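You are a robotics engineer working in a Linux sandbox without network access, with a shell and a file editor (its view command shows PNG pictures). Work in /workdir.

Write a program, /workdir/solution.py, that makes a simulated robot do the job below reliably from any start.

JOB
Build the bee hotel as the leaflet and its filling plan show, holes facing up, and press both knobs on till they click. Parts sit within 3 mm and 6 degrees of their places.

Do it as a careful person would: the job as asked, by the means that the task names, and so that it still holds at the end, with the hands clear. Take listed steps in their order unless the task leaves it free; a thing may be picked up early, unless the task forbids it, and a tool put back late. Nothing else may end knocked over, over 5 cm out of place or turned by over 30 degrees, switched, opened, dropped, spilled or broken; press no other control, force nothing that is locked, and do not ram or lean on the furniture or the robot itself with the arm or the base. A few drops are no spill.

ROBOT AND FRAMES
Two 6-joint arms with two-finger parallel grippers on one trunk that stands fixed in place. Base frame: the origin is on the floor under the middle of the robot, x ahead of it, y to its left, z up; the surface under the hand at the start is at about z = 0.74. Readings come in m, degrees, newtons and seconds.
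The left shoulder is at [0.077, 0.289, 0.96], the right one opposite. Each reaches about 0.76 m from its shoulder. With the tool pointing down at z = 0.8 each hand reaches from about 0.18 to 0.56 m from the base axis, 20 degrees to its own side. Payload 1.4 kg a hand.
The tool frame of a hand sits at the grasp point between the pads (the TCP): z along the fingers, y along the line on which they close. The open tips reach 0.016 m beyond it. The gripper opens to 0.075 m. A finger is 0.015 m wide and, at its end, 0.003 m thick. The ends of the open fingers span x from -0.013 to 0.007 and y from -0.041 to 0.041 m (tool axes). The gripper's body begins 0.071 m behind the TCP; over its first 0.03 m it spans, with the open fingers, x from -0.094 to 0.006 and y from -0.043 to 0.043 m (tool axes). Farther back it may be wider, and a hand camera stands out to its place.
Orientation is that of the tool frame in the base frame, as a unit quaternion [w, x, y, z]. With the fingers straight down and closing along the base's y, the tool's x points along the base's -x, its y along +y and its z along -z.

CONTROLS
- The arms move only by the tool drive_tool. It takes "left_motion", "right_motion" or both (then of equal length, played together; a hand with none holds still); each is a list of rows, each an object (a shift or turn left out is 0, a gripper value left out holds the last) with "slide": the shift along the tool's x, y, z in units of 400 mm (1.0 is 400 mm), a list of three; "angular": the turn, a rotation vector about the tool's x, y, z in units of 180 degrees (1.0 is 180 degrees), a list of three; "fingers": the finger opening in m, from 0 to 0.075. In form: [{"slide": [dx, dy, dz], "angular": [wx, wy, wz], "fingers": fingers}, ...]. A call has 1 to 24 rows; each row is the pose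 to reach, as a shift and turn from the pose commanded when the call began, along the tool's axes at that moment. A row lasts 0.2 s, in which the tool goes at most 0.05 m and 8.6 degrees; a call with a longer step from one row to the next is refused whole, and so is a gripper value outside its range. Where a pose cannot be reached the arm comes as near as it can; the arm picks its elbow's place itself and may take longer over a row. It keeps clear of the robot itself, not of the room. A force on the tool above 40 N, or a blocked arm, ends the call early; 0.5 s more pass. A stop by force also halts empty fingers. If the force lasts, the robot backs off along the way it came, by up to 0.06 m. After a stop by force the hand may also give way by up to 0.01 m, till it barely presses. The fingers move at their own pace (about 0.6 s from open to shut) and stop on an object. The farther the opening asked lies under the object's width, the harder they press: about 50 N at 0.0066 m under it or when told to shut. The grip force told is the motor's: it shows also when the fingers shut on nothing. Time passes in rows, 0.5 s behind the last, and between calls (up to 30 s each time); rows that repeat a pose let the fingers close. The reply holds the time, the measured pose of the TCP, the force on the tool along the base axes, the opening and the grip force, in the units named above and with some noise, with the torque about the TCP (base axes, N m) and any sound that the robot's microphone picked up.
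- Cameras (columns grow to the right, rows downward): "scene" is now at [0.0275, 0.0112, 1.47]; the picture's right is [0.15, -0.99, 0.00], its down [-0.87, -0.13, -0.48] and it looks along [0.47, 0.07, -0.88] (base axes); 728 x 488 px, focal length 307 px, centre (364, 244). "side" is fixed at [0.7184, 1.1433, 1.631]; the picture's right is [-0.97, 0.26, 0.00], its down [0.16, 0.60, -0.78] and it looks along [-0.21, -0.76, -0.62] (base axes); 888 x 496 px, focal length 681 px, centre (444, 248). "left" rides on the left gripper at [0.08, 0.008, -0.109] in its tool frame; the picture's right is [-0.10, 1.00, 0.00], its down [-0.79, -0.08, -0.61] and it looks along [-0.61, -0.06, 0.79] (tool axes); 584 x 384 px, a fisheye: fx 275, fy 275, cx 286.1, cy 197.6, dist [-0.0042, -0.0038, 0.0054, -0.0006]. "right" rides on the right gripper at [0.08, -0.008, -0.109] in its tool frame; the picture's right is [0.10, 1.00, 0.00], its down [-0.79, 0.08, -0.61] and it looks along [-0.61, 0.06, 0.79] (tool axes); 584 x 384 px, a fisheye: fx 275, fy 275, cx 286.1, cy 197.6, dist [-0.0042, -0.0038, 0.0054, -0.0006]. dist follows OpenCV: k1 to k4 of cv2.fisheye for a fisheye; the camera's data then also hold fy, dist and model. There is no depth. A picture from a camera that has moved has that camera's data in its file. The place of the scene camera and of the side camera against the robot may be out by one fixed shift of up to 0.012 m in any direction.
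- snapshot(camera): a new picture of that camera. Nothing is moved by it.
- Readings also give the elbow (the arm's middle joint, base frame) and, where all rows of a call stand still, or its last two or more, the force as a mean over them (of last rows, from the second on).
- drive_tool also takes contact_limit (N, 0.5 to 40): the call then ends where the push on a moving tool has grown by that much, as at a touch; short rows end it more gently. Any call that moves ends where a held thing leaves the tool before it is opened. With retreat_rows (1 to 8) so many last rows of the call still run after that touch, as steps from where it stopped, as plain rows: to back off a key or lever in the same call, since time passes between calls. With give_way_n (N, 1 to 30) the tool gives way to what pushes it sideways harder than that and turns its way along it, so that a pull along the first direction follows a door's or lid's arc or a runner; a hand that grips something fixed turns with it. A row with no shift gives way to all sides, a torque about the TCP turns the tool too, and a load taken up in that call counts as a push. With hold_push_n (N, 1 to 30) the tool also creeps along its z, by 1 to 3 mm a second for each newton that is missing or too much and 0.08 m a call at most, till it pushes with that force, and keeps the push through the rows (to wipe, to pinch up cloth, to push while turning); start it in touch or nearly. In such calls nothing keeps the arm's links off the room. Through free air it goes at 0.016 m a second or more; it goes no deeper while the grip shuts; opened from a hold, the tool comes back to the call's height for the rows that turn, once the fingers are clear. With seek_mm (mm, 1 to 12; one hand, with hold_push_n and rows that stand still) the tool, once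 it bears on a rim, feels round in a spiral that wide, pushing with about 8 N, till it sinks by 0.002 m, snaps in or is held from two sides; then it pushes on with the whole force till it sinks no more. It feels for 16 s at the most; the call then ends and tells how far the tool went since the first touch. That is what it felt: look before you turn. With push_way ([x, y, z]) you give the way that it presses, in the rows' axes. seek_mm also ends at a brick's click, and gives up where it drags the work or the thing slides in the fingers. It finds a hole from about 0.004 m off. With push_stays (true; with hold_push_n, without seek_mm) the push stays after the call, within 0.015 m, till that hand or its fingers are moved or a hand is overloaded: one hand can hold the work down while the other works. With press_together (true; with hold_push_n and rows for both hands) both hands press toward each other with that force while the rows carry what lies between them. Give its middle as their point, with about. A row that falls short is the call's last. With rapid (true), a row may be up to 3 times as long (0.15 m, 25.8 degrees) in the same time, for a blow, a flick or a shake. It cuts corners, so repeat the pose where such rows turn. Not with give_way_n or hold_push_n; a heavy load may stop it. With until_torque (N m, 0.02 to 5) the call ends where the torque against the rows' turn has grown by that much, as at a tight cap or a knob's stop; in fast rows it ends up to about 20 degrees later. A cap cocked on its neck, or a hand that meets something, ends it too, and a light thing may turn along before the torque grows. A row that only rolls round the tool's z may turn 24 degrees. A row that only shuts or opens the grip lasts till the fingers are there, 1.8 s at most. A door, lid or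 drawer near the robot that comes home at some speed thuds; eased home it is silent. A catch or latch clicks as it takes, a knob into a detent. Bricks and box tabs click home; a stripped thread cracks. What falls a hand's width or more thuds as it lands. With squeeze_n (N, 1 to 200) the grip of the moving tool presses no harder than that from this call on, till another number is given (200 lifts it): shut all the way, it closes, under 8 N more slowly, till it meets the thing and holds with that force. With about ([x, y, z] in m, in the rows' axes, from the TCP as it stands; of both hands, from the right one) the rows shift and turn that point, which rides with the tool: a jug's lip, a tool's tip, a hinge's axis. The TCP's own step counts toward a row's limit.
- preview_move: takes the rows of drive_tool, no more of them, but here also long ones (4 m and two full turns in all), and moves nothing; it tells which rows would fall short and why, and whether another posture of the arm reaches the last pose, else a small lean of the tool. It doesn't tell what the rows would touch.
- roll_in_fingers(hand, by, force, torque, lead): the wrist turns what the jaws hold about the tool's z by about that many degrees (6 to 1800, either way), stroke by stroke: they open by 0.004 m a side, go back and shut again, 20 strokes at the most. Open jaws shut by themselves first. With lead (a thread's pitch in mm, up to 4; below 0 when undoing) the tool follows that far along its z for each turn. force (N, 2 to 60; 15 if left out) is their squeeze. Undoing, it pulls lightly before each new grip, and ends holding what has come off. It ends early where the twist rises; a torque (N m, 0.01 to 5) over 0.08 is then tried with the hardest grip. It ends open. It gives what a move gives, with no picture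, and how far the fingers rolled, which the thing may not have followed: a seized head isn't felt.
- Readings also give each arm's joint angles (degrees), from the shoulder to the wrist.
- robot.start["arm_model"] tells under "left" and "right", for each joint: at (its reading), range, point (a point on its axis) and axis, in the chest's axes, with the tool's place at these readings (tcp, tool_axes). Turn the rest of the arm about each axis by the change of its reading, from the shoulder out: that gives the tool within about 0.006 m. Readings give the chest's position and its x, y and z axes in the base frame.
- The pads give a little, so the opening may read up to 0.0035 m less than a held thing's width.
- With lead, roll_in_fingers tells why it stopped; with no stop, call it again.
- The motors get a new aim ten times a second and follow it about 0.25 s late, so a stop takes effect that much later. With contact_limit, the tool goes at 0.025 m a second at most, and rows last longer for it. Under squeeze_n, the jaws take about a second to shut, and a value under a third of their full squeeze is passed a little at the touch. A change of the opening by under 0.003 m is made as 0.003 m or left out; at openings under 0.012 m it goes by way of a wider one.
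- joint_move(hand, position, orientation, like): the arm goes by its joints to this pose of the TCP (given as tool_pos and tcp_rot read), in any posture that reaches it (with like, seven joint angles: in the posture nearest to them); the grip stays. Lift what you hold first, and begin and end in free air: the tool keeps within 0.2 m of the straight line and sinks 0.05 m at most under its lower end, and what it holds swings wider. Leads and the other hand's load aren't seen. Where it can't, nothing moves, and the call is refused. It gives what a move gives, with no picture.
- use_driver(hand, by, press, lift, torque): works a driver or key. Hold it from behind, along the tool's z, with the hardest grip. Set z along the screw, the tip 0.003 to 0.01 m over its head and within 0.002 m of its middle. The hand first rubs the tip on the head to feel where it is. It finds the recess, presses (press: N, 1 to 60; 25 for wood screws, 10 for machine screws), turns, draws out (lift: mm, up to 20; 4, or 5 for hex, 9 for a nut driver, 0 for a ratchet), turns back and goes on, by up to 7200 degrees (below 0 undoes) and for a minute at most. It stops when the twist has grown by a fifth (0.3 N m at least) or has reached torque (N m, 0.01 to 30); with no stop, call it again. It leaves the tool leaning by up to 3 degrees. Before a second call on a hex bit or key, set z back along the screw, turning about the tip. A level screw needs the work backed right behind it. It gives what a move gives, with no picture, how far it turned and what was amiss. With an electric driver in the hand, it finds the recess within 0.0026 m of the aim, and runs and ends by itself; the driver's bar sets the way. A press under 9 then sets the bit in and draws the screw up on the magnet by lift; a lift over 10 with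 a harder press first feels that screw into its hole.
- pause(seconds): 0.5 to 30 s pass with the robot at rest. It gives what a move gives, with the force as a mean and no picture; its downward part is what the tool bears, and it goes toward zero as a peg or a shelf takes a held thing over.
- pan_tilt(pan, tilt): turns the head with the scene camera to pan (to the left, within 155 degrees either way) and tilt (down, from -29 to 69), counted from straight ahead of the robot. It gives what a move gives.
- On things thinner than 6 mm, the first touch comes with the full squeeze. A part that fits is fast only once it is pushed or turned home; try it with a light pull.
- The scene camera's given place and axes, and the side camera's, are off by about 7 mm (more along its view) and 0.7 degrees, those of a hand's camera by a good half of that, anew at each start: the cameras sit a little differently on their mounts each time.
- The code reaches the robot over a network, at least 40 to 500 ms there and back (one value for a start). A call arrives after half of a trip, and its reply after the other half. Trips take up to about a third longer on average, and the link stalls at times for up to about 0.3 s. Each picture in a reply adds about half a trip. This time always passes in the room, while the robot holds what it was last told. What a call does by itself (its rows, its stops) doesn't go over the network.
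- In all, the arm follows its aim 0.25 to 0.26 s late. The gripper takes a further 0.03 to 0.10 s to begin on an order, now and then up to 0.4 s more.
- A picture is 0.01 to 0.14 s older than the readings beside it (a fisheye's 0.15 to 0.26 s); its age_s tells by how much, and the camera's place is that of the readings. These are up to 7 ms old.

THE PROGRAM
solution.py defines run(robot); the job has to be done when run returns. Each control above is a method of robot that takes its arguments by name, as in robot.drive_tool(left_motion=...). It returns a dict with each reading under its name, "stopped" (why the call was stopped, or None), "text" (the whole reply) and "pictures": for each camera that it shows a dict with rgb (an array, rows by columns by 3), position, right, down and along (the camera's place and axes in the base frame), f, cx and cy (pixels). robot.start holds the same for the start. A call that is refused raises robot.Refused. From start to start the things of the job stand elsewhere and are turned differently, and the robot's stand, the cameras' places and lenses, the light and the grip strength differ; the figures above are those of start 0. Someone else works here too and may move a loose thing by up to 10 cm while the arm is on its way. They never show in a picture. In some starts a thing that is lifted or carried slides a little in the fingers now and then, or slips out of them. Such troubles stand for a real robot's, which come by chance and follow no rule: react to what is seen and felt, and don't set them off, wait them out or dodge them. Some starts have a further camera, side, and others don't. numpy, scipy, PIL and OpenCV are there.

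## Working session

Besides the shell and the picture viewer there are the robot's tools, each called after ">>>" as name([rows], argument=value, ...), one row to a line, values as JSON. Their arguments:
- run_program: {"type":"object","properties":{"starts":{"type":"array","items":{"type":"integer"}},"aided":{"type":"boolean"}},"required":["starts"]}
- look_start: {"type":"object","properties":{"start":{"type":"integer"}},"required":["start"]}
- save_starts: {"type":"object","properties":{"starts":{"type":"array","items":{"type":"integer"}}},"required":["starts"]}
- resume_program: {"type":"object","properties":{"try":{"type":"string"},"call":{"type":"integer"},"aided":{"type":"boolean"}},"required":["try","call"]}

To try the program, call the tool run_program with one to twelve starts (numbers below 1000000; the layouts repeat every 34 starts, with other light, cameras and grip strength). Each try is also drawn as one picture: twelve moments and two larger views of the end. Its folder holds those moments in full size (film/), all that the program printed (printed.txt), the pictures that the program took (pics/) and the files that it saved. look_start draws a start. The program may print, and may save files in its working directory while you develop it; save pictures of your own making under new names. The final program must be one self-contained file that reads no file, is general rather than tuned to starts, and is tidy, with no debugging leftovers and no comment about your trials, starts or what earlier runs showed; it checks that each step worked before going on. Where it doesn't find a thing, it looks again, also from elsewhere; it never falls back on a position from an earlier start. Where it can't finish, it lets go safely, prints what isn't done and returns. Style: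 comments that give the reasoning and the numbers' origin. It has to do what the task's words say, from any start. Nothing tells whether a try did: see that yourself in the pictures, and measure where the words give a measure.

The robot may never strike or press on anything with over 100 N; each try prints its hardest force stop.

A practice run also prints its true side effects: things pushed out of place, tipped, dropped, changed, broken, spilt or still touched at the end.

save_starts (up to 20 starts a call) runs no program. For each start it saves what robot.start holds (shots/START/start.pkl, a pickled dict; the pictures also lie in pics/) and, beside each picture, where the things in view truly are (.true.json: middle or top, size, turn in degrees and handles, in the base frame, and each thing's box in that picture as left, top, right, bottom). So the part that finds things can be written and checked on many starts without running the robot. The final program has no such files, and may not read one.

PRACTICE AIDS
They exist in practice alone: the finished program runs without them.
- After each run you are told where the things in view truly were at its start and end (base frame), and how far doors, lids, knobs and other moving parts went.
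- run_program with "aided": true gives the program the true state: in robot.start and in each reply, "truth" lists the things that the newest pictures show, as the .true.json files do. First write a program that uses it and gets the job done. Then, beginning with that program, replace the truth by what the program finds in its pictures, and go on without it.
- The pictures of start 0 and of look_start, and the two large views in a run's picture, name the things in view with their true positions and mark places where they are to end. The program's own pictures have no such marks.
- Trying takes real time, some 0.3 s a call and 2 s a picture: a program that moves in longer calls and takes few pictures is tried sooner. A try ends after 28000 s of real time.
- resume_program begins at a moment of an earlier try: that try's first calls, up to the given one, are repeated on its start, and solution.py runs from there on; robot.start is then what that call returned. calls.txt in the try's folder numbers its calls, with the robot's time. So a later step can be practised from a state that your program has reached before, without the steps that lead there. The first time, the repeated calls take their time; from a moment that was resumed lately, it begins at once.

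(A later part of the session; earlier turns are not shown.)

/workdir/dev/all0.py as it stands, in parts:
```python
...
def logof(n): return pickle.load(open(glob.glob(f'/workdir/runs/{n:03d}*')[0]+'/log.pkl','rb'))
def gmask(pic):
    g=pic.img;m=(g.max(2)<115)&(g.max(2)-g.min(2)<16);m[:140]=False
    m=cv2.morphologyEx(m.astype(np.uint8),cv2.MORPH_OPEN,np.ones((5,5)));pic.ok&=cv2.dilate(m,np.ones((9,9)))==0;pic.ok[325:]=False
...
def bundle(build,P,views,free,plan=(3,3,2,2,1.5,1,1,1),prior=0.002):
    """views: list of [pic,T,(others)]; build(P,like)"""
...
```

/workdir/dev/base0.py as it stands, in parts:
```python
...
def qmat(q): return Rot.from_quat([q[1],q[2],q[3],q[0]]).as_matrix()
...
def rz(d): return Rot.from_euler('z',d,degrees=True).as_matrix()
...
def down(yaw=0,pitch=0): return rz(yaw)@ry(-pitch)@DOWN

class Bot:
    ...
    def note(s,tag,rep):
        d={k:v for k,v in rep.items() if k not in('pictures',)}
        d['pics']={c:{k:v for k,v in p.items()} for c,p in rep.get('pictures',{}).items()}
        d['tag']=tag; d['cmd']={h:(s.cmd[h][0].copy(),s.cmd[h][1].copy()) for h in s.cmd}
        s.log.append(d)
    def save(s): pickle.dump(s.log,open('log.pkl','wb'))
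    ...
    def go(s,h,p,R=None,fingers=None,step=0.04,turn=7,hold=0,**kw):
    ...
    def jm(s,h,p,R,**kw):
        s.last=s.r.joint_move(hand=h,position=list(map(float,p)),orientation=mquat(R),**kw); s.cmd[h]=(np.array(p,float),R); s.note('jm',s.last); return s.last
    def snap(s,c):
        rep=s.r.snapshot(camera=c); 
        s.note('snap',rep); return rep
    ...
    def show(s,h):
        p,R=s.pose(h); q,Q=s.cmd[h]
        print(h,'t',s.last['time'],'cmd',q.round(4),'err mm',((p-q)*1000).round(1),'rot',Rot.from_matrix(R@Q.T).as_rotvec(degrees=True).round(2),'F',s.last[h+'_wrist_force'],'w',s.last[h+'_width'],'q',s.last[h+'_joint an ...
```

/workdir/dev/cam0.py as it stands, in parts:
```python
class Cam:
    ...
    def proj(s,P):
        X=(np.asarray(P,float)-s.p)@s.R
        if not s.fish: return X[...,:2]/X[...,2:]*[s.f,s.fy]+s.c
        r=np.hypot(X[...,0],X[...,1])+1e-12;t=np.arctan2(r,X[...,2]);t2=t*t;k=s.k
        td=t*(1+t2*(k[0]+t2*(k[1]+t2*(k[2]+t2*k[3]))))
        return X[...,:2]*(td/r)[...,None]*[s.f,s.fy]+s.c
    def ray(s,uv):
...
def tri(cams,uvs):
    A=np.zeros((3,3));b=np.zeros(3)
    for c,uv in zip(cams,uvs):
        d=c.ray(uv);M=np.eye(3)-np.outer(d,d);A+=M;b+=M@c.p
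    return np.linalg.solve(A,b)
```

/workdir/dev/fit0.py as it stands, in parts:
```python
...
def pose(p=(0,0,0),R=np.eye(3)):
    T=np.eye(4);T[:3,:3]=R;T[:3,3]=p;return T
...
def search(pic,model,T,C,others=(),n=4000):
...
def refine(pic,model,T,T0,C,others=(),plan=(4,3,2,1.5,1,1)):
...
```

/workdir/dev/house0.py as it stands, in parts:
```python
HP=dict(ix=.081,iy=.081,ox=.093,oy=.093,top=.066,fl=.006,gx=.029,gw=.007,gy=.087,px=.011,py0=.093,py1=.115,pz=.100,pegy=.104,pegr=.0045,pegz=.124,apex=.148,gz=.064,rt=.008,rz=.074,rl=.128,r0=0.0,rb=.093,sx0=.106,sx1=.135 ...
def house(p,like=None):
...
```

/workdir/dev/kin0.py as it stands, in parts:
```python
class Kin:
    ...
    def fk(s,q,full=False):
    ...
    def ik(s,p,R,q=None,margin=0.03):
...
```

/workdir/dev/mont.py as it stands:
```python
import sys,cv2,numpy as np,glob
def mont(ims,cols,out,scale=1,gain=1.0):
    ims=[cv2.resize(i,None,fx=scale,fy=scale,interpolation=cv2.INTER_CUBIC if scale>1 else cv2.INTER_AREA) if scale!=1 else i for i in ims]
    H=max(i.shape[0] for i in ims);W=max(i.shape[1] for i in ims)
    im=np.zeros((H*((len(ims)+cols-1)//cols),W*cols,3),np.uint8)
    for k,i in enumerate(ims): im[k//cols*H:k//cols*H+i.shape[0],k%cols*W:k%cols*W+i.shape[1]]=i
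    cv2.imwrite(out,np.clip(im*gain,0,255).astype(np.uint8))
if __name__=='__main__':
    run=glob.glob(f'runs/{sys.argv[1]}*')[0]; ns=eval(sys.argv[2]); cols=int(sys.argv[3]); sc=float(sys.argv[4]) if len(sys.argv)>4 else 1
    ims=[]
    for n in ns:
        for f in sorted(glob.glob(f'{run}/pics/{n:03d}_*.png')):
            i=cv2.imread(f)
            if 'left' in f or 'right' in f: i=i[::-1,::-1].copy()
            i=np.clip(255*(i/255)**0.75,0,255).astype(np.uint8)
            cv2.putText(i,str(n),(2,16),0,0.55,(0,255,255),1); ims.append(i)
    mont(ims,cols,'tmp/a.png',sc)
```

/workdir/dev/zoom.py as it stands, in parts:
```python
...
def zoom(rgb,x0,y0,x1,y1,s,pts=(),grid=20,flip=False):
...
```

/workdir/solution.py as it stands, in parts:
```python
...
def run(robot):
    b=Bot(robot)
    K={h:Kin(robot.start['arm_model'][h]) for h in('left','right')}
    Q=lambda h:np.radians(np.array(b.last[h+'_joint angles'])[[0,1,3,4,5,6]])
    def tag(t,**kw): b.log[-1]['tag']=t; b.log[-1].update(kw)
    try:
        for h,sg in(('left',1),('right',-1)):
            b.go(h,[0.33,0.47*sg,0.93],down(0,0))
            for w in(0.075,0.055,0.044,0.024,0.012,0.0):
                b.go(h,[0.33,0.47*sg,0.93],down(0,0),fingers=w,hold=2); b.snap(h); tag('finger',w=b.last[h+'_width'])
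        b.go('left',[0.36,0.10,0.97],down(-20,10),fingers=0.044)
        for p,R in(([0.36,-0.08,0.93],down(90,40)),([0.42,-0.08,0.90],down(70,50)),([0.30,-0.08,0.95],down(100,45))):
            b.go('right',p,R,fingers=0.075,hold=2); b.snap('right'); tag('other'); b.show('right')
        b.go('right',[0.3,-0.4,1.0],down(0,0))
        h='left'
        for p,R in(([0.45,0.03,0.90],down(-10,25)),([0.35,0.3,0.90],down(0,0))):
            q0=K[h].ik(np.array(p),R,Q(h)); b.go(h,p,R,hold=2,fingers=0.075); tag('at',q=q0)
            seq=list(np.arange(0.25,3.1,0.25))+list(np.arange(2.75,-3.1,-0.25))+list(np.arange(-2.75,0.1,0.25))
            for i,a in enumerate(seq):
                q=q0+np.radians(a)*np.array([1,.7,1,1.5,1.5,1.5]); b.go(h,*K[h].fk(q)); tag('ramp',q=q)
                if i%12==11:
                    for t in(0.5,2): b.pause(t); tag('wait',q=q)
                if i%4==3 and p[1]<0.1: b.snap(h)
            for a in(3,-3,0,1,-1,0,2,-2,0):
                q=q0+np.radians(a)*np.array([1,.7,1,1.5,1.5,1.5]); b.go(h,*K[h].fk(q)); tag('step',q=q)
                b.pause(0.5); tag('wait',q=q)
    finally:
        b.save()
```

View /workdir/tmp/a.png

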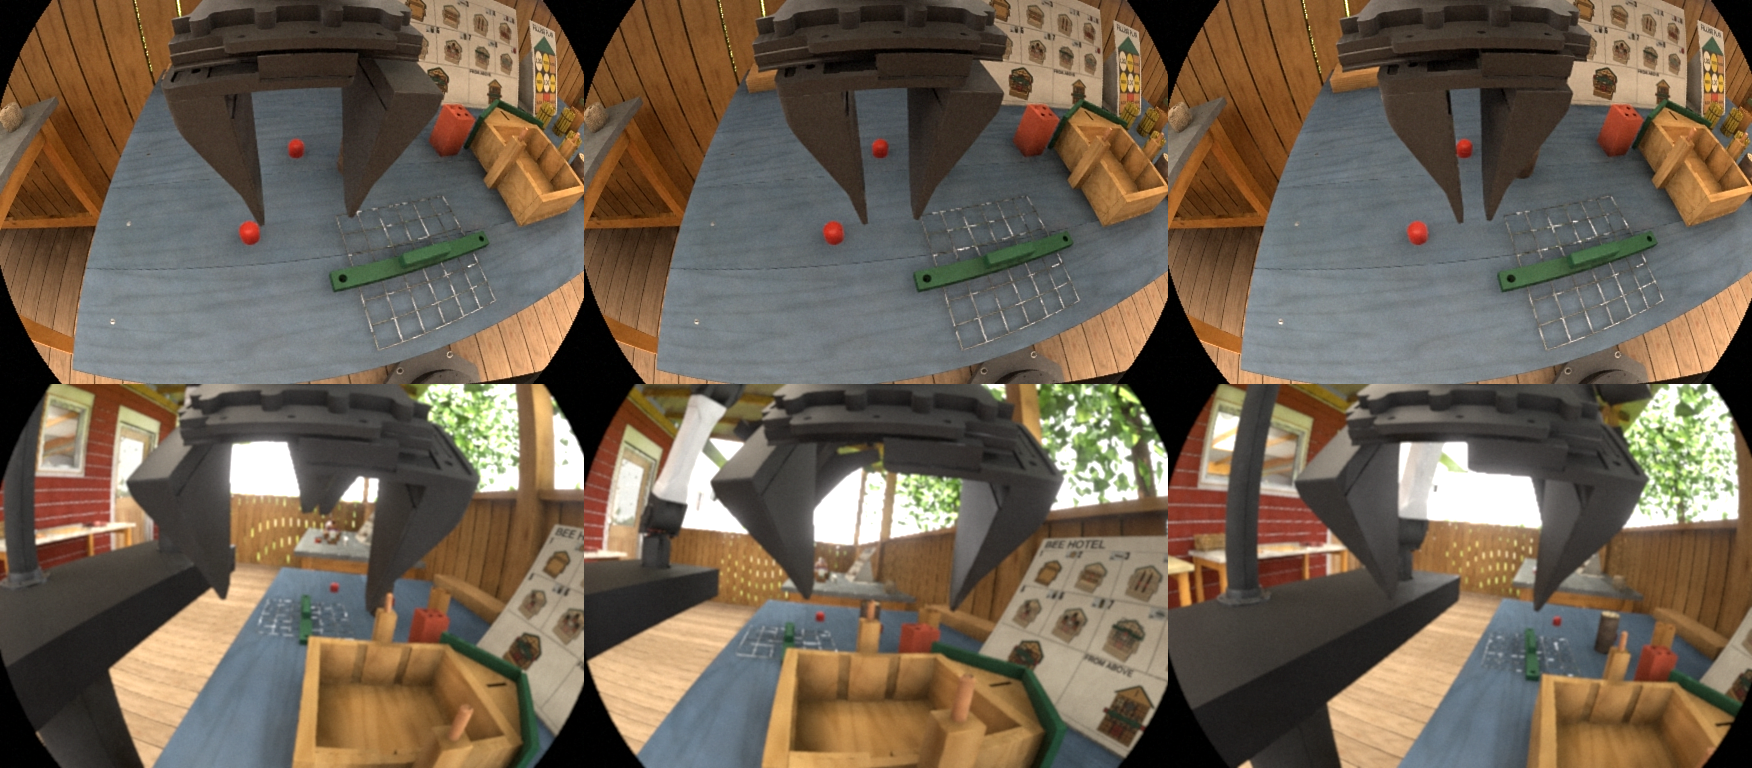

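```bash
cd /workdir
python3 - <<'E'
s=open('dev/house0.py').read().split('\n')
s[0]="HP=dict(ix=.081,iy=.081,ox=.095,oy=.095,top=.068,fl=.008,gx=.029,gw=.0067,gy=.087,px=.011,py0=.095,py1=.117,pz=.1045,pegy=.106,pegr=.004,pegz=.1285,apex=.1527,gz=.064,rt=.008,rz=.074,rl=.128,r0=0.0,rb=.095,sx0=.107,sx1=.137,sw=.0027)"
open('dev/house0.py','w').write('\n'.join(s))
E
cat > tmp/t.py <<'E'
exec(open('dev/all0.py').read())
Ls={n:logof(n) for n in(4,6)};views=[]
for n,i,h,T,q in pickle.load(open('tmp/hfits.pkl','rb')):
    pic=Pic(Ls[n][i]['pics'][h]);gmask(pic);T[:3,3]*=1.017;views.append([pic,T])
P=bundle(house,HP,views,[k for k in HP if k not in('ix','fl','rt')],plan=(3,3,3,2,2,1.5,1,1,1))
pickle.dump(P,open('tmp/HP.pkl','wb'))
M=house(P);TH=pose([.452,.006,.74],rz(0.4));L=logof(7);K=Kin(L[0]['arm_model']['left'])
for i,e in enumerate(L):
    if e['tag']!='snap':continue
    h,d=list(e['pics'].items())[0]
    pic=Pic(d);gmask(pic);T0=inv(pic.T)@TH
    C=np.diag([.008]*3+[.05]*3)**2
    T=search(pic,M,T0,C);T,Hm,info=refine(pic,M,T,T0,C)
    Tc=TH@inv(T);dp=(Tc[:3,3]-pic.T[:3,3])*1000;dr=Rot.from_matrix(Tc[:3,:3]@pic.T[:3,:3].T).as_rotvec(degrees=True)
    tip=np.array(L[i-1]['left_tool_pos'])-[0,0,.07];dt=(put(Tc@inv(pic.T),tip)-tip)*1000
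    print(i,len(info['r']),'q %.2f'%info['q'],dp.round(1),dr.round(2),dt.round(2),L[i-1][h+'_joint angles'][0])
E
python3 tmp/t.py
```

```text
q 0.826 iy=81.05(0.07) ox=94.67(0.05) oy=95.04(0.08) top=67.59(0.28) gx=28.94(0.04) gw=6.68(0.04) gy=86.43(0.12) px=10.81(0.05) py0=95.25(0.10) py1=117.00(0.11) pz=104.45(0.30) pegy=106.09(0.12) pegr=4.06(0.06) pegz=128.71(0.34) apex=150.12(0.40) gz=64.19(0.31) rz=75.39(0.36) rl=127.60(0.23) r0=-1.29(0.46) rb=92.61(0.39) sx0=106.64(0.40) sx1=136.33(0.48) sw=2.85(0.08)
40 677 q 0.91 [-3.5 17.6 -0.4] [-0.64  0.4  -2.24] [-5.6  11.55 -0.86] 37.1
45 688 q 0.91 [-3.7 17.2  0.3] [-0.71  0.63 -2.17] [-6.16 11.22 -0.66] 38.1
52 798 q 0.87 [-3.7 16.7  0.8] [-0.72  0.88 -2.02] [-6.53 10.93 -0.7 ] 39.2
57 790 q 0.89 [-4.9 15.5  0.1] [-0.59  0.82 -2.29] [-7.76  9.55 -1.25] 38.6
62 690 q 0.91 [-5.  15.8 -0.5] [-0.54  0.66 -2.37] [-7.65  9.84 -1.51] 37.7
69 653 q 0.94 [-4.9 15.9 -0.6] [-0.44  0.45 -2.47] [-7.28  9.96 -1.31] 36.6
74 641 q 0.92 [-5.1 15.6 -0.9] [-0.3   0.31 -2.49] [-7.27  9.89 -1.36] 35.5
79 649 q 0.86 [-4.8 16.2 -1.1] [-0.21  0.07 -2.61] [-6.68 10.38 -1.12] 34.7
86 626 q 0.86 [-4.8 16.  -1. ] [ 0.   -0.08 -2.61] [-6.53 10.63 -0.85] 33.6
91 640 q 0.86 [-3.5 17.7 -1.2] [-0.16 -0.01 -2.39] [-5.14 12.48 -1.03] 34.0
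96 637 q 0.87 [-3.1 17.9 -0.5] [-0.38  0.1  -2.37] [-4.81 12.14 -0.5 ] 35.2
103 651 q 0.91 [-3.7 17.5 -0.3] [-0.51  0.26 -2.27] [-5.54 11.77 -0.54] 36.1
```

```bash
cd /workdir; cat dev/base0.py dev/kin0.py dev/cam0.py > solution.py; cat >> solution.py <<'E'

def run(robot):
    b=Bot(robot)
    K={h:Kin(robot.start['arm_model'][h]) for h in('left','right')}
    Q=lambda h:np.radians(np.array(b.last[h+'_joint angles'])[[0,1,3,4,5,6]])
    def tag(t,**kw): b.log[-1]['tag']=t; b.log[-1].update(kw)
    def path(h,qs):
        p0,R0=b.cmd[h]; rows=[]
        for q in qs:
            p,R=K[h].fk(q); rows.append({'slide':(R0.T@(p-p0)/0.4).tolist(),'angular':(Rot.from_matrix(R0.T@R).as_rotvec()/np.pi).tolist()})
        b.last=robot.drive_tool(**{h+'_motion':rows}); b.cmd[h]=(p,R); b.note('path',b.last)
    rng=np.random.default_rng(0)
    try:
        h='left'
        p,R=np.array([0.45,0.03,0.90]),down(-10,25)
        b.jm(h,p,R); b.show(h); print(b.last['text'])
        q0=K[h].ik(p,R,Q(h)); d=np.radians([.3,1.0,.3,.65,.5,.3]); sg=np.array([1,1,1,1,1,1])
        for mode,(extra,prof) in enumerate(((0.6,[1,1,0,0]),(1.0,[1,1,.5,0,0]),(1.0,[1,1,.5,.2,.05,0,0]),(1.0,[1,1,0,0]))):
            for i in range(8):
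                q=q0+np.radians(rng.uniform(-.2,.2,6))
                path(h,[q-sg*(2*d+np.radians(extra))*a for a in prof]); tag('rep',q=q,mode=mode)
                if mode==1: b.snap(h)
        # push on things
        b.go(h,[0.45,0.03,0.90],down(0,20),fingers=0)
        b.go(h,[0.45,0.04,0.78],down(0,20),hold=2); b.show(h)
        for z in list(np.arange(0.77,0.725,-0.004))+[0.74,0.75,0.76,0.79]:
            b.go(h,[0.45,0.04,z],down(0,20)); b.show(h); print(b.last[h+'_torque'])
        b.snap('scene')
        for y in list(np.arange(0.06,0.115,0.005))+[0.04]:
            b.go(h,[0.45,y,0.805],down(0,20)); b.show(h)
        b.go(h,[0.42,0.25,0.93],down(0,20),step=0.03) if False else None
        b.go(h,[0.45,0.04,0.93],down(0,20)); b.go(h,[0.3,0.4,1.0],down(0,0))
        b.snap('scene')
    finally:
        b.save()
E
```

```text
(no output)
```

>>> run_program(starts=[16])

```text
start 16: the program ran to its end; ended at 98 s after 76 calls; force stops 0; side effects: none; picture: runs/008_start16/film.png
truly, at the start (base frame, m): long divider middle [0.306, -0.29, 0.776], turned -90.0 degrees; short divider middle [0.392, -0.29, 0.776], turned -90.0 degrees; long divider middle [0.349, -0.29, 0.776], turned -90.0 degrees; short divider middle [0.435, -0.29, 0.776], turned -90.0 degrees; drilled block middle [0.622, -0.444, 0.782], turned -38.0 degrees; clay block middle [0.553, 0.167, 0.782], turned -176.0 degrees; drilled block middle [0.402, -0.427, 0.782], turned -66.0 degrees; reed bundle middle [0.614, -0.36, 0.782], turned -151.0 degrees; drilled log middle [0.428, -0.157, 0.783], turned 75.0 degrees; reed bundle middle [0.503, -0.221, 0.782], turned 16.0 degrees; drilled log middle [0.517, 0.361, 0.783], turned -175.0 degrees; reed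 bundle middle [0.623, -0.24, 0.782], turned -134.0 degrees; drilled block middle [0.632, 0.31, 0.782], turned -115.0 degrees; bird guard middle [0.353, 0.31, 0.754], turned -86.0 degrees; red knob middle [0.56, 0.439, 0.751], turned -99.0 degrees; red knob middle [0.418, 0.514, 0.751], turned 160.0 degrees
truly, at the end (base frame, m): long divider middle [0.306, -0.29, 0.776], turned -90.0 degrees; short divider middle [0.392, -0.29, 0.776], turned -90.0 degrees; long divider middle [0.349, -0.29, 0.776], turned -90.0 degrees; short divider middle [0.435, -0.29, 0.776], turned -90.0 degrees; drilled block middle [0.622, -0.444, 0.782], turned -38.0 degrees; clay block middle [0.553, 0.167, 0.782], turned -176.0 degrees; drilled block middle [0.402, -0.427, 0.782], turned -66.0 degrees; reed bundle middle [0.614, -0.36, 0.782], turned -151.0 degrees; drilled log middle [0.428, -0.157, 0.783], turned 75.0 degrees; reed bundle middle [0.503, -0.221, 0.782], turned 16.0 degrees; drilled log middle [0.517, 0.361, 0.783], turned -175.0 degrees; reed bundle middle [0.623, -0.24, 0.782], turned -134.0 degrees; drilled block middle [0.632, 0.31, 0.782], turned -115.0 degrees; bird guard middle [0.353, 0.31, 0.754], turned -86.0 degrees; red knob middle [0.56, 0.439, 0.751], turned -99.0 degrees; red knob middle [0.418, 0.514, 0.751], turned 160.0 degrees
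75] err mm [ 2.  -4.  15.9] rot [-0.52 -0.51 -0.33] F [1.9, -2.4, 6.5] w 0.0 q [35.0, 48.5, 0.0, 85.5, 28.6, 101.1, 33.1]
[0.0, 0.03, 0.02]
left t 78.8 cmd [0.45 0.04 0.76] err mm [ 2.  -4.1  6.4] rot [-0.52 -0.51 -0.33] F [1.2, -1.8, 0.7] w 0.0 q [35.0, 48.5, 0.0, 85.5, 28.7, 101.1, 33.1]
[-0.06, -0.13, 0.01]
left t 79.8 cmd [0.45 0.04 0.79] err mm [ -7.6   3.5 -14.6] rot [ 0.98  1.7  -0.29] F [2.8, -3.2, -4.2] w 0.0 q [34.9, 47.0, 0.0, 85.5, 32.7, 101.0, 33.0]
[-0.1, -0.05, 0.02]
left t 81.3 cmd [0.45  0.06  0.805] err mm [ 2.9 -2.7 -3.5] rot [-0.04 -0.39  0.23] F [6.8, -5.7, -1.8] w 0.0 q [32.8, 42.7, 0.0, 87.1, 32.9, 100.9, 31.4]
left t 82.3 cmd [0.45  0.065 0.805] err mm [-0.3 -0.8 -7.3] rot [0.66 0.42 0.23] F [5.9, -3.6, -1.8] w 0.0 q [32.4, 42.6, 0.0, 88.1, 32.9, 101.0, 30.9]
left t 83.3 cmd [0.45  0.07  0.805] err mm [-1.7 -0.2 -7.4] rot [0.88 0.66 0.27] F [5.2, -3.6, -0.4] w 0.0 q [31.8, 42.1, 0.0, 89.0, 32.9, 100.9, 30.5]
left t 84.2 cmd [0.45  0.075 0.805] err mm [-2.6 -3.1 -6.7] rot [0.34 0.55 0.06] F [4.7, -5.6, -1.2] w 0.0 q [31.5, 41.2, 0.0, 90.4, 31.7, 100.3, 30.1]
left t 85.2 cmd [0.45  0.08  0.805] err mm [-2.7 -7.2 -5.6] rot [-0.34  0.55 -0.06] F [5.2, -5.8, -1.8] w 0.0 q [31.2, 40.7, 0.0, 91.0, 31.3, 99.5, 29.7]
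left t 86.1 cmd [0.45  0.085 0.805] err mm [ -2.6 -11.9  -5.5] rot [-1.22  0.53 -0.33] F [5.2, -6.7, -1.3] w 0.0 q [30.9, 40.3, 0.0, 91.8, 30.3, 98.7, 29.4]
left t 87.1 cmd [0.45  0.09  0.805] err mm [ -1.8 -14.4  -4.3] rot [-1.9   0.42 -0.45] F [1.4, -4.5, -1.8] w 0.0 q [30.3, 39.7, 0.0, 92.7, 29.6, 98.1, 28.9]
left t 88.0 cmd [0.45  0.095 0.805] err mm [ -1.1 -17.5  -3.5] rot [-2.35  0.3  -0.53] F [4.9, -7.2, -0.7] w 0.0 q [29.9, 39.3, 0.0, 93.1, 29.2, 97.6, 28.6]
left t 89.0 cmd [0.45  0.1   0.805] err mm [ -0.4 -18.3  -2.4] rot [-2.49 -0.04 -1.02] F [5.8, -7.6, 0.5] w 0.0 q [29.4, 38.6, 0.0, 94.2, 28.3, 97.2, 27.6]
left t 90.0 cmd [0.45  0.105 0.805] err mm [  0.4 -19.2  -1. ] rot [-2.97 -0.17 -0.99] F [4.7, -5.9, -0.4] w 0.0 q [28.8, 38.0, 0.0, 95.1, 27.6, 96.9, 27.2]
left t 90.9 cmd [0.45  0.11  0.805] err mm [  1.4 -20.4   0.1] rot [-3.23 -0.39 -0.8 ] F [5.1, -7.9, 0.1] w 0.0 q [28.1, 37.4, 0.0, 95.9, 27.0, 96.4, 26.8]
left t 91.9 cmd [0.45  0.115 0.805] err mm [  2.3 -21.5   1.2] rot [-3.57 -0.64 -0.86] F [5.8, -7.3, 0.3] w 0.0 q [27.5, 36.9, 0.0, 96.5, 26.5, 96.1, 26.2]
left t 93.0 cmd [0.45  0.04  0.805] err mm [1.3 1.4 3.1] rot [-0.68 -0.28 -0.12] F [-10.2, 7.7, 1.2] w 0.0 q [34.4, 43.4, 0.0, 84.1, 35.1, 100.8, 32.7]
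```

```bash
cd /workdir; cat > tmp/t.py <<'E'
exec(open('dev/all0.py').read())
L=logof(8);K=Kin(L[0]['arm_model']['left'])
M=house(pickle.load(open('tmp/HP.pkl','rb')));TH=pose([.452,.006,.74],rz(0.4))
for m in range(4):
    E=[];P=[]
    for i,e in enumerate(L):
        if e['tag']=='rep' and e['mode']==m:
            q=np.array(e['left_joint angles'])[[0,1,3,4,5,6]];E.append(q-np.degrees(e['q']));P.append((np.array(e['left_tool_pos'])-K.fk(e['q'])[0])*1000)
            if m==1:
                pic=Pic(L[i+1]['pics']['left']);gmask(pic);T0=inv(pic.T)@TH;C=np.diag([.008]*3+[.05]*3)**2
                T=search(pic,M,T0,C);T,Hm,info=refine(pic,M,T,T0,C);Tc=TH@inv(T)
                tip=np.array(e['left_tool_pos'])-[0,0,.07];print('   vis',((put(Tc@inv(pic.T),tip)-tip)*1000).round(2),P[-1].round(2))
    print(m,np.mean(E,0).round(2),np.std(E,0).round(2),np.std(P,0).round(2),np.std(P[1:],0).round(2))
s=[e['pics']['scene']['rgb'].astype(float) for e in L if 'scene' in e['pics']]
print(np.abs(cv2.GaussianBlur(s[0]-s[-1],(0,0),1))[160:285,310:430].max())
E
python3 tmp/t.py; grep -A40 'left t' runs/008*/printed.txt | grep -E '^left t' | cut -c1-130
```

```text
0 [-0.45 -0.89 -0.44 -0.47 -0.4  -0.38] [0.11 0.22 0.33 0.21 0.1  0.08] [1.21 0.42 1.63] [1.29 0.38 1.67]
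   vis [-5.13 12.13 -0.5 ] [ 7.09 -3.13 13.06]
   vis [-5.45 11.95 -0.73] [ 4.57 -2.61 10.45]
   vis [-5.79 11.67 -0.68] [1.65 0.21 5.35]
   vis [-5.43 12.01 -0.4 ] [ 5.21 -1.33 13.58]
   vis [-5.29 12.11 -0.39] [ 5.81 -1.91 10.93]
   vis [-5.33 11.44  0.67] [ 4.35 -2.65 12.04]
   vis [-5.31 11.85 -0.2 ] [ 5.62 -2.56 12.62]
   vis [-5.31 11.92 -0.32] [ 6.12 -1.62 11.48]
1 [-0.27 -1.07 -0.36 -0.63 -0.38 -0.37] [0.08 0.19 0.41 0.19 0.13 0.09] [1.52 0.99 2.42] [1.4  0.95 2.47]
2 [-0.32 -0.91 -0.24 -0.61 -0.49 -0.4 ] [0.08 0.19 0.27 0.16 0.08 0.11] [0.78 0.43 0.83] [0.51 0.46 0.89]
3 [-0.45 -1.16 -0.26 -0.6  -0.42 -0.49] [0.09 0.45 0.68 0.36 0.13 0.16] [1.6  1.24 1.02] [1.48 1.3  1.09]
143.494174553385
left t 1.6 cmd [0.45 0.03 0.9 ] err mm [-5.1 -1.2  3.5] rot [-0.1  0.2 -0.6] F [-10.1, 5.6, -1.0] w 0.075 q [36.7, 33.5, 0.0, 79.0
left t 64.2 cmd [0.45 0.04 0.78] err mm [ 1.8 -5.7  8.3] rot [-0.6  -0.39  0.13] F [0.8, -0.7, 2.7] w 0.0 q [35.1, 46.3, 0.0, 83.9
left t 65.2 cmd [0.45 0.04 0.77] err mm [ 0.9 -5.2  7.7] rot [-0.49 -0.28  0.15] F [0.6, -1.1, 3.1] w 0.0 q [35.1, 47.3, 0.0, 84.7
left t 66.2 cmd [0.45  0.04  0.766] err mm [ 1.7 -4.5  7.7] rot [-0.6  -0.39  0.13] F [1.4, -2.1, 3.3] w 0.0 q [35.0, 47.7, 0.0, 8
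left t 67.1 cmd [0.45  0.04  0.762] err mm [ 1.9 -3.9  8.8] rot [-0.6  -0.39  0.13] F [0.9, -2.6, 2.0] w 0.0 q [35.0, 48.0, 0.0, 8
left t 68.1 cmd [0.45  0.04  0.758] err mm [ 2.  -4.2  9.1] rot [-0.6  -0.39  0.13] F [-0.5, -0.5, 1.4] w 0.0 q [35.0, 48.5, 0.0, 
left t 69.0 cmd [0.45  0.04  0.754] err mm [ 1.9 -4.3 11.8] rot [-0.6  -0.51  0.13] F [1.1, -2.3, 4.2] w 0.0 q [35.0, 48.5, 0.0, 8
left t 70.0 cmd [0.45 0.04 0.75] err mm [ 1.9 -4.3 15.6] rot [-0.6  -0.51  0.13] F [1.3, -1.2, 5.8] w 0.0 q [35.0, 48.6, 0.0, 85.5
left t 71.0 cmd [0.45  0.04  0.746] err mm [ 1.8 -4.3 19.3] rot [-0.6  -0.51  0.13] F [0.0, -1.5, 7.2] w 0.0 q [35.0, 48.6, 0.0, 8
left t 71.9 cmd [0.45  0.04  0.742] err mm [ 1.8 -4.2 23.2] rot [-0.58 -0.51  0.01] F [-2.6, 1.1, 9.3] w 0.0 q [35.0, 48.6, 0.0, 8
left t 73.0 cmd [0.45  0.04  0.738] err mm [ 1.8 -4.3 27.1] rot [-0.58 -0.51  0.01] F [-5.1, 2.9, 11.0] w 0.0 q [35.0, 48.6, 0.0, 
left t 73.9 cmd [0.45  0.04  0.734] err mm [ 1.9 -4.1 30.8] rot [-0.56 -0.51 -0.1 ] F [-3.6, 0.5, 13.4] w 0.0 q [35.0, 48.7, 0.0, 
left t 74.9 cmd [0.45 0.04 0.73] err mm [ 1.7 -4.2 34.6] rot [-0.56 -0.51 -0.1 ] F [-4.5, 0.2, 15.3] w 0.0 q [35.0, 48.7, 0.0, 85.
left t 75.9 cmd [0.45  0.04  0.726] err mm [ 1.8 -4.2 38.4] rot [-0.43 -0.51 -0.19] F [-8.1, 3.7, 16.8] w 0.0 q [35.0, 48.7, 0.0, 
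left t 76.9 cmd [0.45 0.04 0.74] err mm [ 2.1 -3.9 25.2] rot [-0.52 -0.51 -0.33] F [-3.9, 0.8, 10.0] w 0.0 q [35.0, 48.6, 0.0, 85.
left t 77.9 cmd [0.45 0.04 0.75] err mm [ 2.  -4.  15.9] rot [-0.52 -0.51 -0.33] F [1.9, -2.4, 6.5] w 0.0 q [35.0, 48.5, 0.0, 85.5
left t 78.8 cmd [0.45 0.04 0.76] err mm [ 2.  -4.1  6.4] rot [-0.52 -0.51 -0.33] F [1.2, -1.8, 0.7] w 0.0 q [35.0, 48.5, 0.0, 85.5
left t 79.8 cmd [0.45 0.04 0.79] err mm [ -7.6   3.5 -14.6] rot [ 0.98  1.7  -0.29] F [2.8, -3.2, -4.2] w 0.0 q [34.9, 47.0, 0.0, 
left t 81.3 cmd [0.45  0.06  0.805] err mm [ 2.9 -2.7 -3.5] rot [-0.04 -0.39  0.23] F [6.8, -5.7, -1.8] w 0.0 q [32.8, 42.7, 0.0, 
left t 82.3 cmd [0.45  0.065 0.805] err mm [-0.3 -0.8 -7.3] rot [0.66 0.42 0.23] F [5.9, -3.6, -1.8] w 0.0 q [32.4, 42.6, 0.0, 88.
left t 83.3 cmd [0.45  0.07  0.805] err mm [-1.7 -0.2 -7.4] rot [0.88 0.66 0.27] F [5.2, -3.6, -0.4] w 0.0 q [31.8, 42.1, 0.0, 89.
left t 84.2 cmd [0.45  0.075 0.805] err mm [-2.6 -3.1 -6.7] rot [0.34 0.55 0.06] F [4.7, -5.6, -1.2] w 0.0 q [31.5, 41.2, 0.0, 90.
left t 85.2 cmd [0.45  0.08  0.805] err mm [-2.7 -7.2 -5.6] rot [-0.34  0.55 -0.06] F [5.2, -5.8, -1.8] w 0.0 q [31.2, 40.7, 0.0, 
left t 86.1 cmd [0.45  0.085 0.805] err mm [ -2.6 -11.9  -5.5] rot [-1.22  0.53 -0.33] F [5.2, -6.7, -1.3] w 0.0 q [30.9, 40.3, 0.
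left t 87.1 cmd [0.45  0.09  0.805] err mm [ -1.8 -14.4  -4.3] rot [-1.9   0.42 -0.45] F [1.4, -4.5, -1.8] w 0.0 q [30.3, 39.7, 0.
left t 88.0 cmd [0.45  0.095 0.805] err mm [ -1.1 -17.5  -3.5] rot [-2.35  0.3  -0.53] F [4.9, -7.2, -0.7] w 0.0 q [29.9, 39.3, 0.
left t 89.0 cmd [0.45  0.1   0.805] err mm [ -0.4 -18.3  -2.4] rot [-2.49 -0.04 -1.02] F [5.8, -7.6, 0.5] w 0.0 q [29.4, 38.6, 0.0
left t 90.0 cmd [0.45  0.105 0.805] err mm [  0.4 -19.2  -1. ] rot [-2.97 -0.17 -0.99] F [4.7, -5.9, -0.4] w 0.0 q [28.8, 38.0, 0.
left t 90.9 cmd [0.45  0.11  0.805] err mm [  1.4 -20.4   0.1] rot [-3.23 -0.39 -0.8 ] F [5.1, -7.9, 0.1] w 0.0 q [28.1, 37.4, 0.0
left t 91.9 cmd [0.45  0.115 0.805] err mm [  2.3 -21.5   1.2] rot [-3.57 -0.64 -0.86] F [5.8, -7.3, 0.3] w 0.0 q [27.5, 36.9, 0.0
left t 93.0 cmd [0.45  0.04  0.805] err mm [1.3 1.4 3.1] rot [-0.68 -0.28 -0.12] F [-10.2, 7.7, 1.2] w 0.0 q [34.4, 43.4, 0.0, 84.
```

```bash
cd /workdir; cat > tmp/t.py <<'E'
exec(open('dev/all0.py').read())
L=logof(8)
M=house(pickle.load(open('tmp/HP.pkl','rb')));TH=pose([.452,.006,.74],rz(0.4))
ims=[]
for e in (L[0],L[-1]):
    pic=Pic(e['pics']['scene']);T0=inv(pic.T)@TH;A=adj(T0);C=A@np.diag([.01,.01,.0001,1e-4,1e-4,.1])**2@A.T+np.diag([.003]*3+[.005]*3)**2
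    T=search(pic,M,T0,C);T,Hm,info=refine(pic,M,T,T0,C,plan=(2,1.5,1,1));W=pic.T@T;print(W[:3,3],Rot.from_matrix(W[:3,:3]).as_rotvec(degrees=True),info['q'])
    ims.append(zoom(pic.rgb,290,155,460,285,3))
mont(ims,2,'tmp/a.png')
E
python3 tmp/t.py
```

```text
[0.464  0.0096 0.7368] [-0.0188 -0.0297  0.2263] 0.8876500857632933
[0.4628 0.0262 0.7371] [ 0.1021 -0.0335 -4.0566] 0.9012875536480687
```

View /workdir/tmp/a.png

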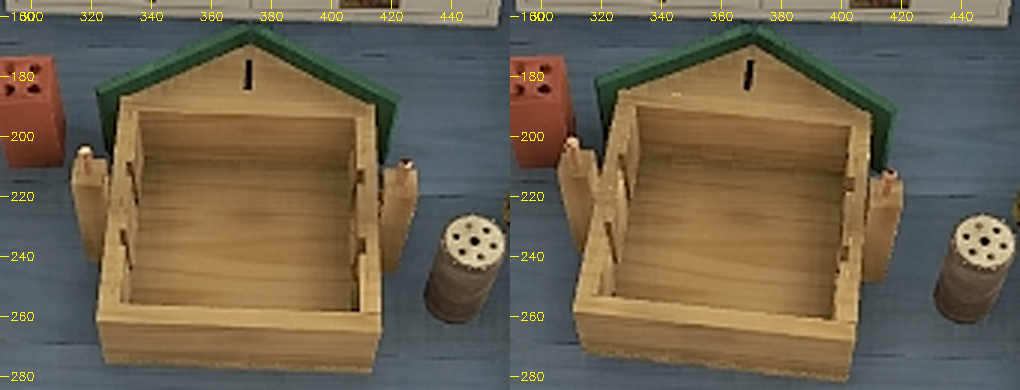

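```bash
cd /workdir
cat > tmp/t.py <<'E'
exec(open('dev/all0.py').read())
L=[e for e in logof(7) if e['tag']=='finger'];print([e['w'] for e in L])
ims=[]
for i in(0,4):
    rgb=L[i]['pics']['left']['rgb'];rgb=(255*(rgb/255)**0.6).astype(np.uint8)
    ims.append(zoom(rgb,90,145,480,384,3))
cv2.imwrite('tmp/a.png',np.vstack(ims))
E
python3 tmp/t.py
```

```text
[0.075, 0.0549, 0.0441, 0.0239, 0.012, 0.0, 0.075, 0.0549, 0.0441, 0.0239, 0.012, 0.0]
```

View /workdir/tmp/a.png

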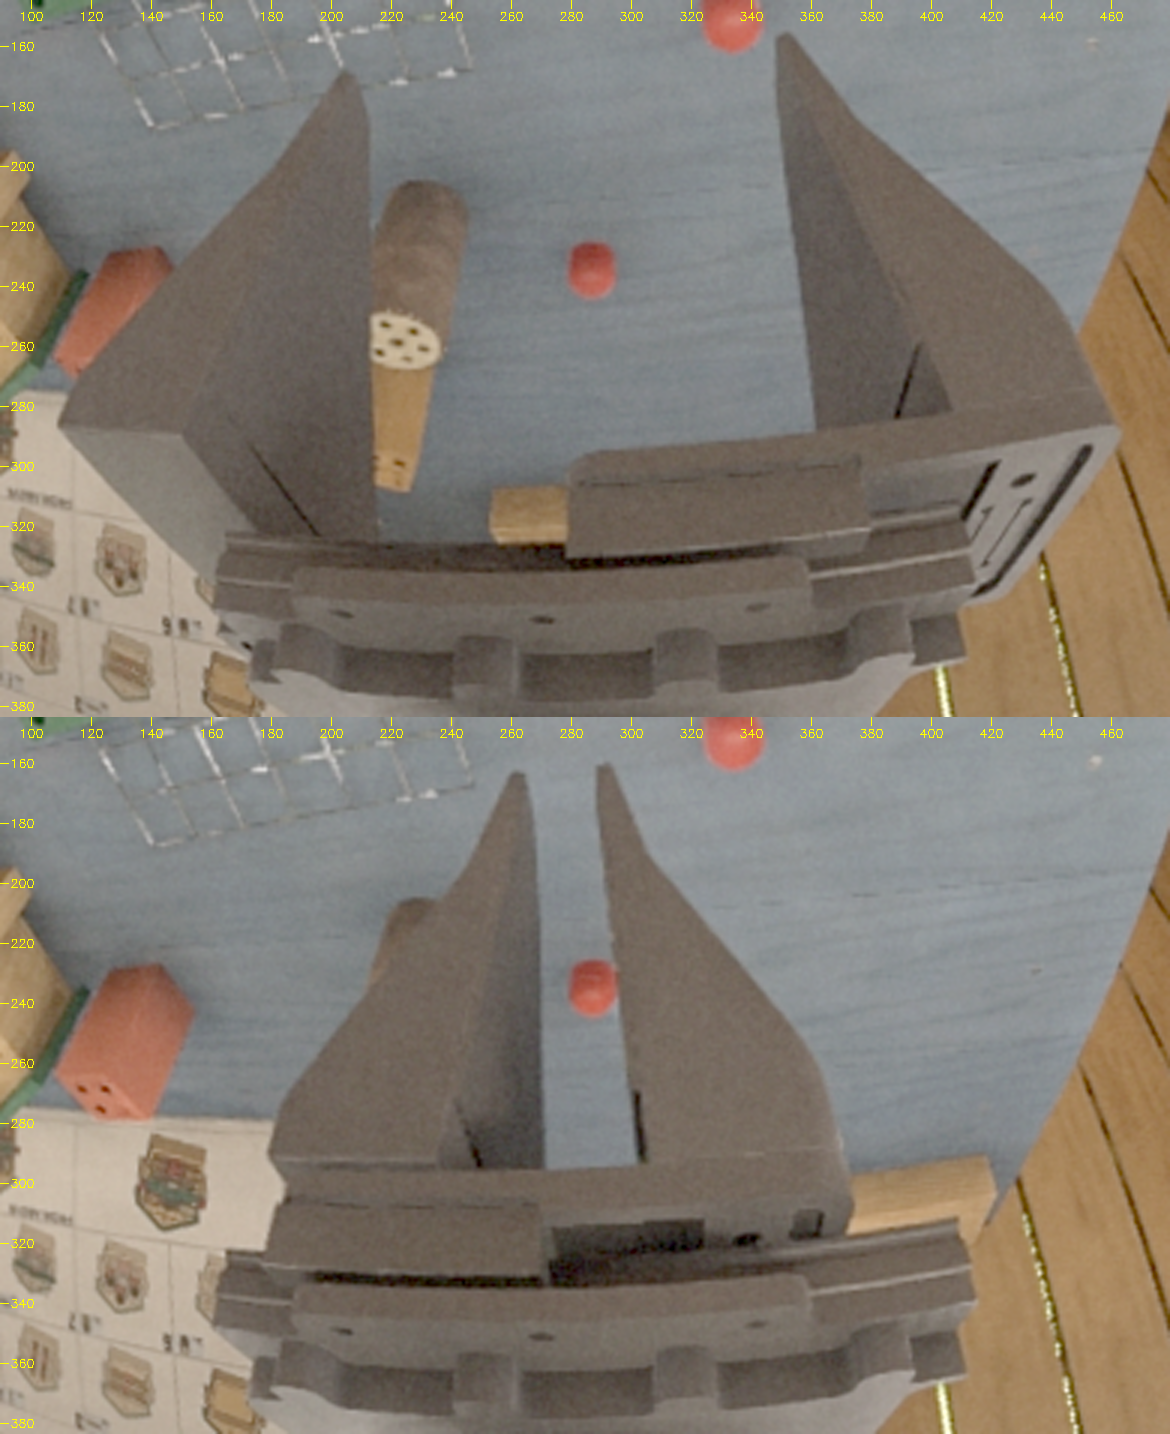

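```bash
cd /workdir; cat > tmp/t.py <<'E'
exec(open('dev/all0.py').read())
L=logof(7);I=[i for i,e in enumerate(L) if e['tag']=='finger']
def camtool(i,sh):
    c=Cam(L[i]['pics']['left']);e=L[i-1];R=qmat(e['left_tcp_rot']);c.p=R.T@(c.p-e['left_tool_pos'])-[0,sh,0];c.R=R.T@c.R;return c
print(camtool(I[0],0).p,camtool(I[0],0).R)
A=lambda x,y:(90+x/3-.33,145+y/3-.33);B=lambda x,y:A(x,y-717)
for s,pts in((1,dict(tip=((785,33),(604,764)),tipin=((776,40),(597,768)),k1=((858,118),(645,852)),k2=((1048,285),(818,1060)),base=((1105,385),(840,1150)),base2=((1121,430),(853,1197)),inb=((947,405),(648,1160)),slot=((919,345),(637,1090)))),
  (-1,dict(tip=((345,68),(516,771)),tipfar=((369,120),(533,830)),k1=((272,172),(466,882)),k2=((85,385),(282,1105)),base=((58,425),(268,1153)),inb=((183,433),(437,1160)),slot=((228,415),(457,1100))))):
    for k,(u,v) in pts.items(): print(s,k,(tri([camtool(I[0],s*.0375),camtool(I[4],s*.006)],[A(*u),B(*v)])*1000).round(1))
for s,pp in((1,[(776,65),(800,290),(817,428)]),(-1,[(369,125),(372,300),(378,535)])):
    c=camtool(I[0],s*.0375)
    for u in pp:
        d=c.ray(A(*u));print(s,((c.p-d*c.p[1]/d[1])*1000).round(1))
# how much do the fingertips move in the picture between starts?
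ims=[]
for s in range(8):
    d=pickle.load(open(f'shots/{s}/start.pkl','rb'));ims.append(d['pictures']['left']['rgb'][145:300,180:380,::-1]);
    c=Cam(d['pictures']['left']);R=qmat(d['left_tcp_rot']);print(R.T@(c.p-d['left_tool_pos']),(R.T@c.R)[:,2])
mont(ims,8,'tmp/a.png',gain=1.5)
E
python3 tmp/t.py
```

```text
[ 0.0802  0.0072 -0.1091] [[-0.0977 -0.7859 -0.6106]
 [ 0.9952 -0.0775 -0.0594]
 [-0.0007 -0.6135  0.7897]]
1 tip [ 8.8 -3.1 14.2]
1 tipin [ 7.1 -4.4 15.5]
1 k1 [  9.8   2.4 -13.6]
1 k2 [  5.2  20.4 -48.1]
1 base [  8.8  19.5 -64.9]
1 base2 [  7.2  20.1 -69.9]
1 inb [  8.9   0.1 -63.9]
1 slot [  8.7  -0.6 -55. ]
-1 tip [ 9.4 -6.3 14. ]
-1 tipfar [-3.2 -5.1 14.7]
-1 k1 [  8.4 -11.9 -14.6]
-1 k2 [  5.3 -31.4 -53.3]
-1 base [  8.9 -29.3 -62.7]
-1 inb [  8.2  -9.9 -62.4]
-1 slot [  2.4  -9.6 -52.9]
1 [-11.2   0.   36.1]
1 [-41.9   0.    0.8]
1 [-53.8   0.  -24.6]
-1 [5.4 0.  1.7]
-1 [-13.5   0.  -20.8]
-1 [-34.8   0.  -52.6]
[ 0.0793  0.0085 -0.1092] [-0.6089 -0.0602  0.791 ]
[ 0.0799  0.0071 -0.1095] [-0.6089 -0.0594  0.791 ]
[ 0.0798  0.0071 -0.1092] [-0.6104 -0.0594  0.7898]
[ 0.0809  0.0076 -0.1092] [-0.6076 -0.0585  0.7921]
[ 0.0805  0.0073 -0.1093] [-0.6075 -0.0603  0.792 ]
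[ 0.0782  0.0074 -0.108 ] [-0.6075 -0.0587  0.7921]
[ 0.0803  0.0087 -0.1091] [-0.6104 -0.0611  0.7897]
[ 0.0798  0.0081 -0.1091] [-0.6096 -0.0594  0.7905]
```

View /workdir/tmp/a.png

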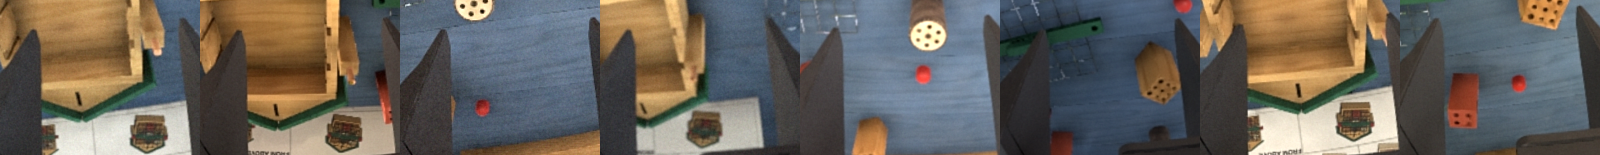

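```bash
cd /workdir; cat >> dev/all0.py <<'E'
def truth(s):
    th={}
    for f in glob.glob(f'/workdir/shots/{s}/pics/*.true.json'):
        for t in json.load(open(f))['things']: th[(t['name'],tuple(t['centre']))]=t
    return list(th.values())
def shot(s): return pickle.load(open(f'/workdir/shots/{s}/start.pkl','rb'))
E
cat > tmp/t.py <<'E'
exec(open('dev/all0.py').read())
rows={}
for s in (2,4,5,7,8,9,16,18,22,24,26,30):
    d=shot(s);c=Cam(d['pictures']['scene']);js=json.load(open(f'shots/{s}/pics/000_scene.true.json'))['things']
    done=set()
    for t in sorted(js,key=lambda t:-t['centre'][1] if 'div' not in t['name'] else t['centre'][0]):
        n=t['name']
        if n in done or 'box' not in t: continue
        done.add(n);u,v=c.proj(t['centre']).astype(int)
        rows.setdefault(n,{})[s]=cv2.resize(c.rgb[v-24:v+24,u-24:u+24,::-1],None,fx=3,fy=3,interpolation=cv2.INTER_CUBIC)
ims=[rows[n].get(s,np.zeros((144,144,3),np.uint8)) for n in('drilled block','clay block','drilled log','reed bundle','red knob','short divider') for s in (2,4,5,7,8,9,16,18,22,24,26,30)]
mont(ims,12,'tmp/a.png')
E
python3 tmp/t.py
```

```text
(no output)
```

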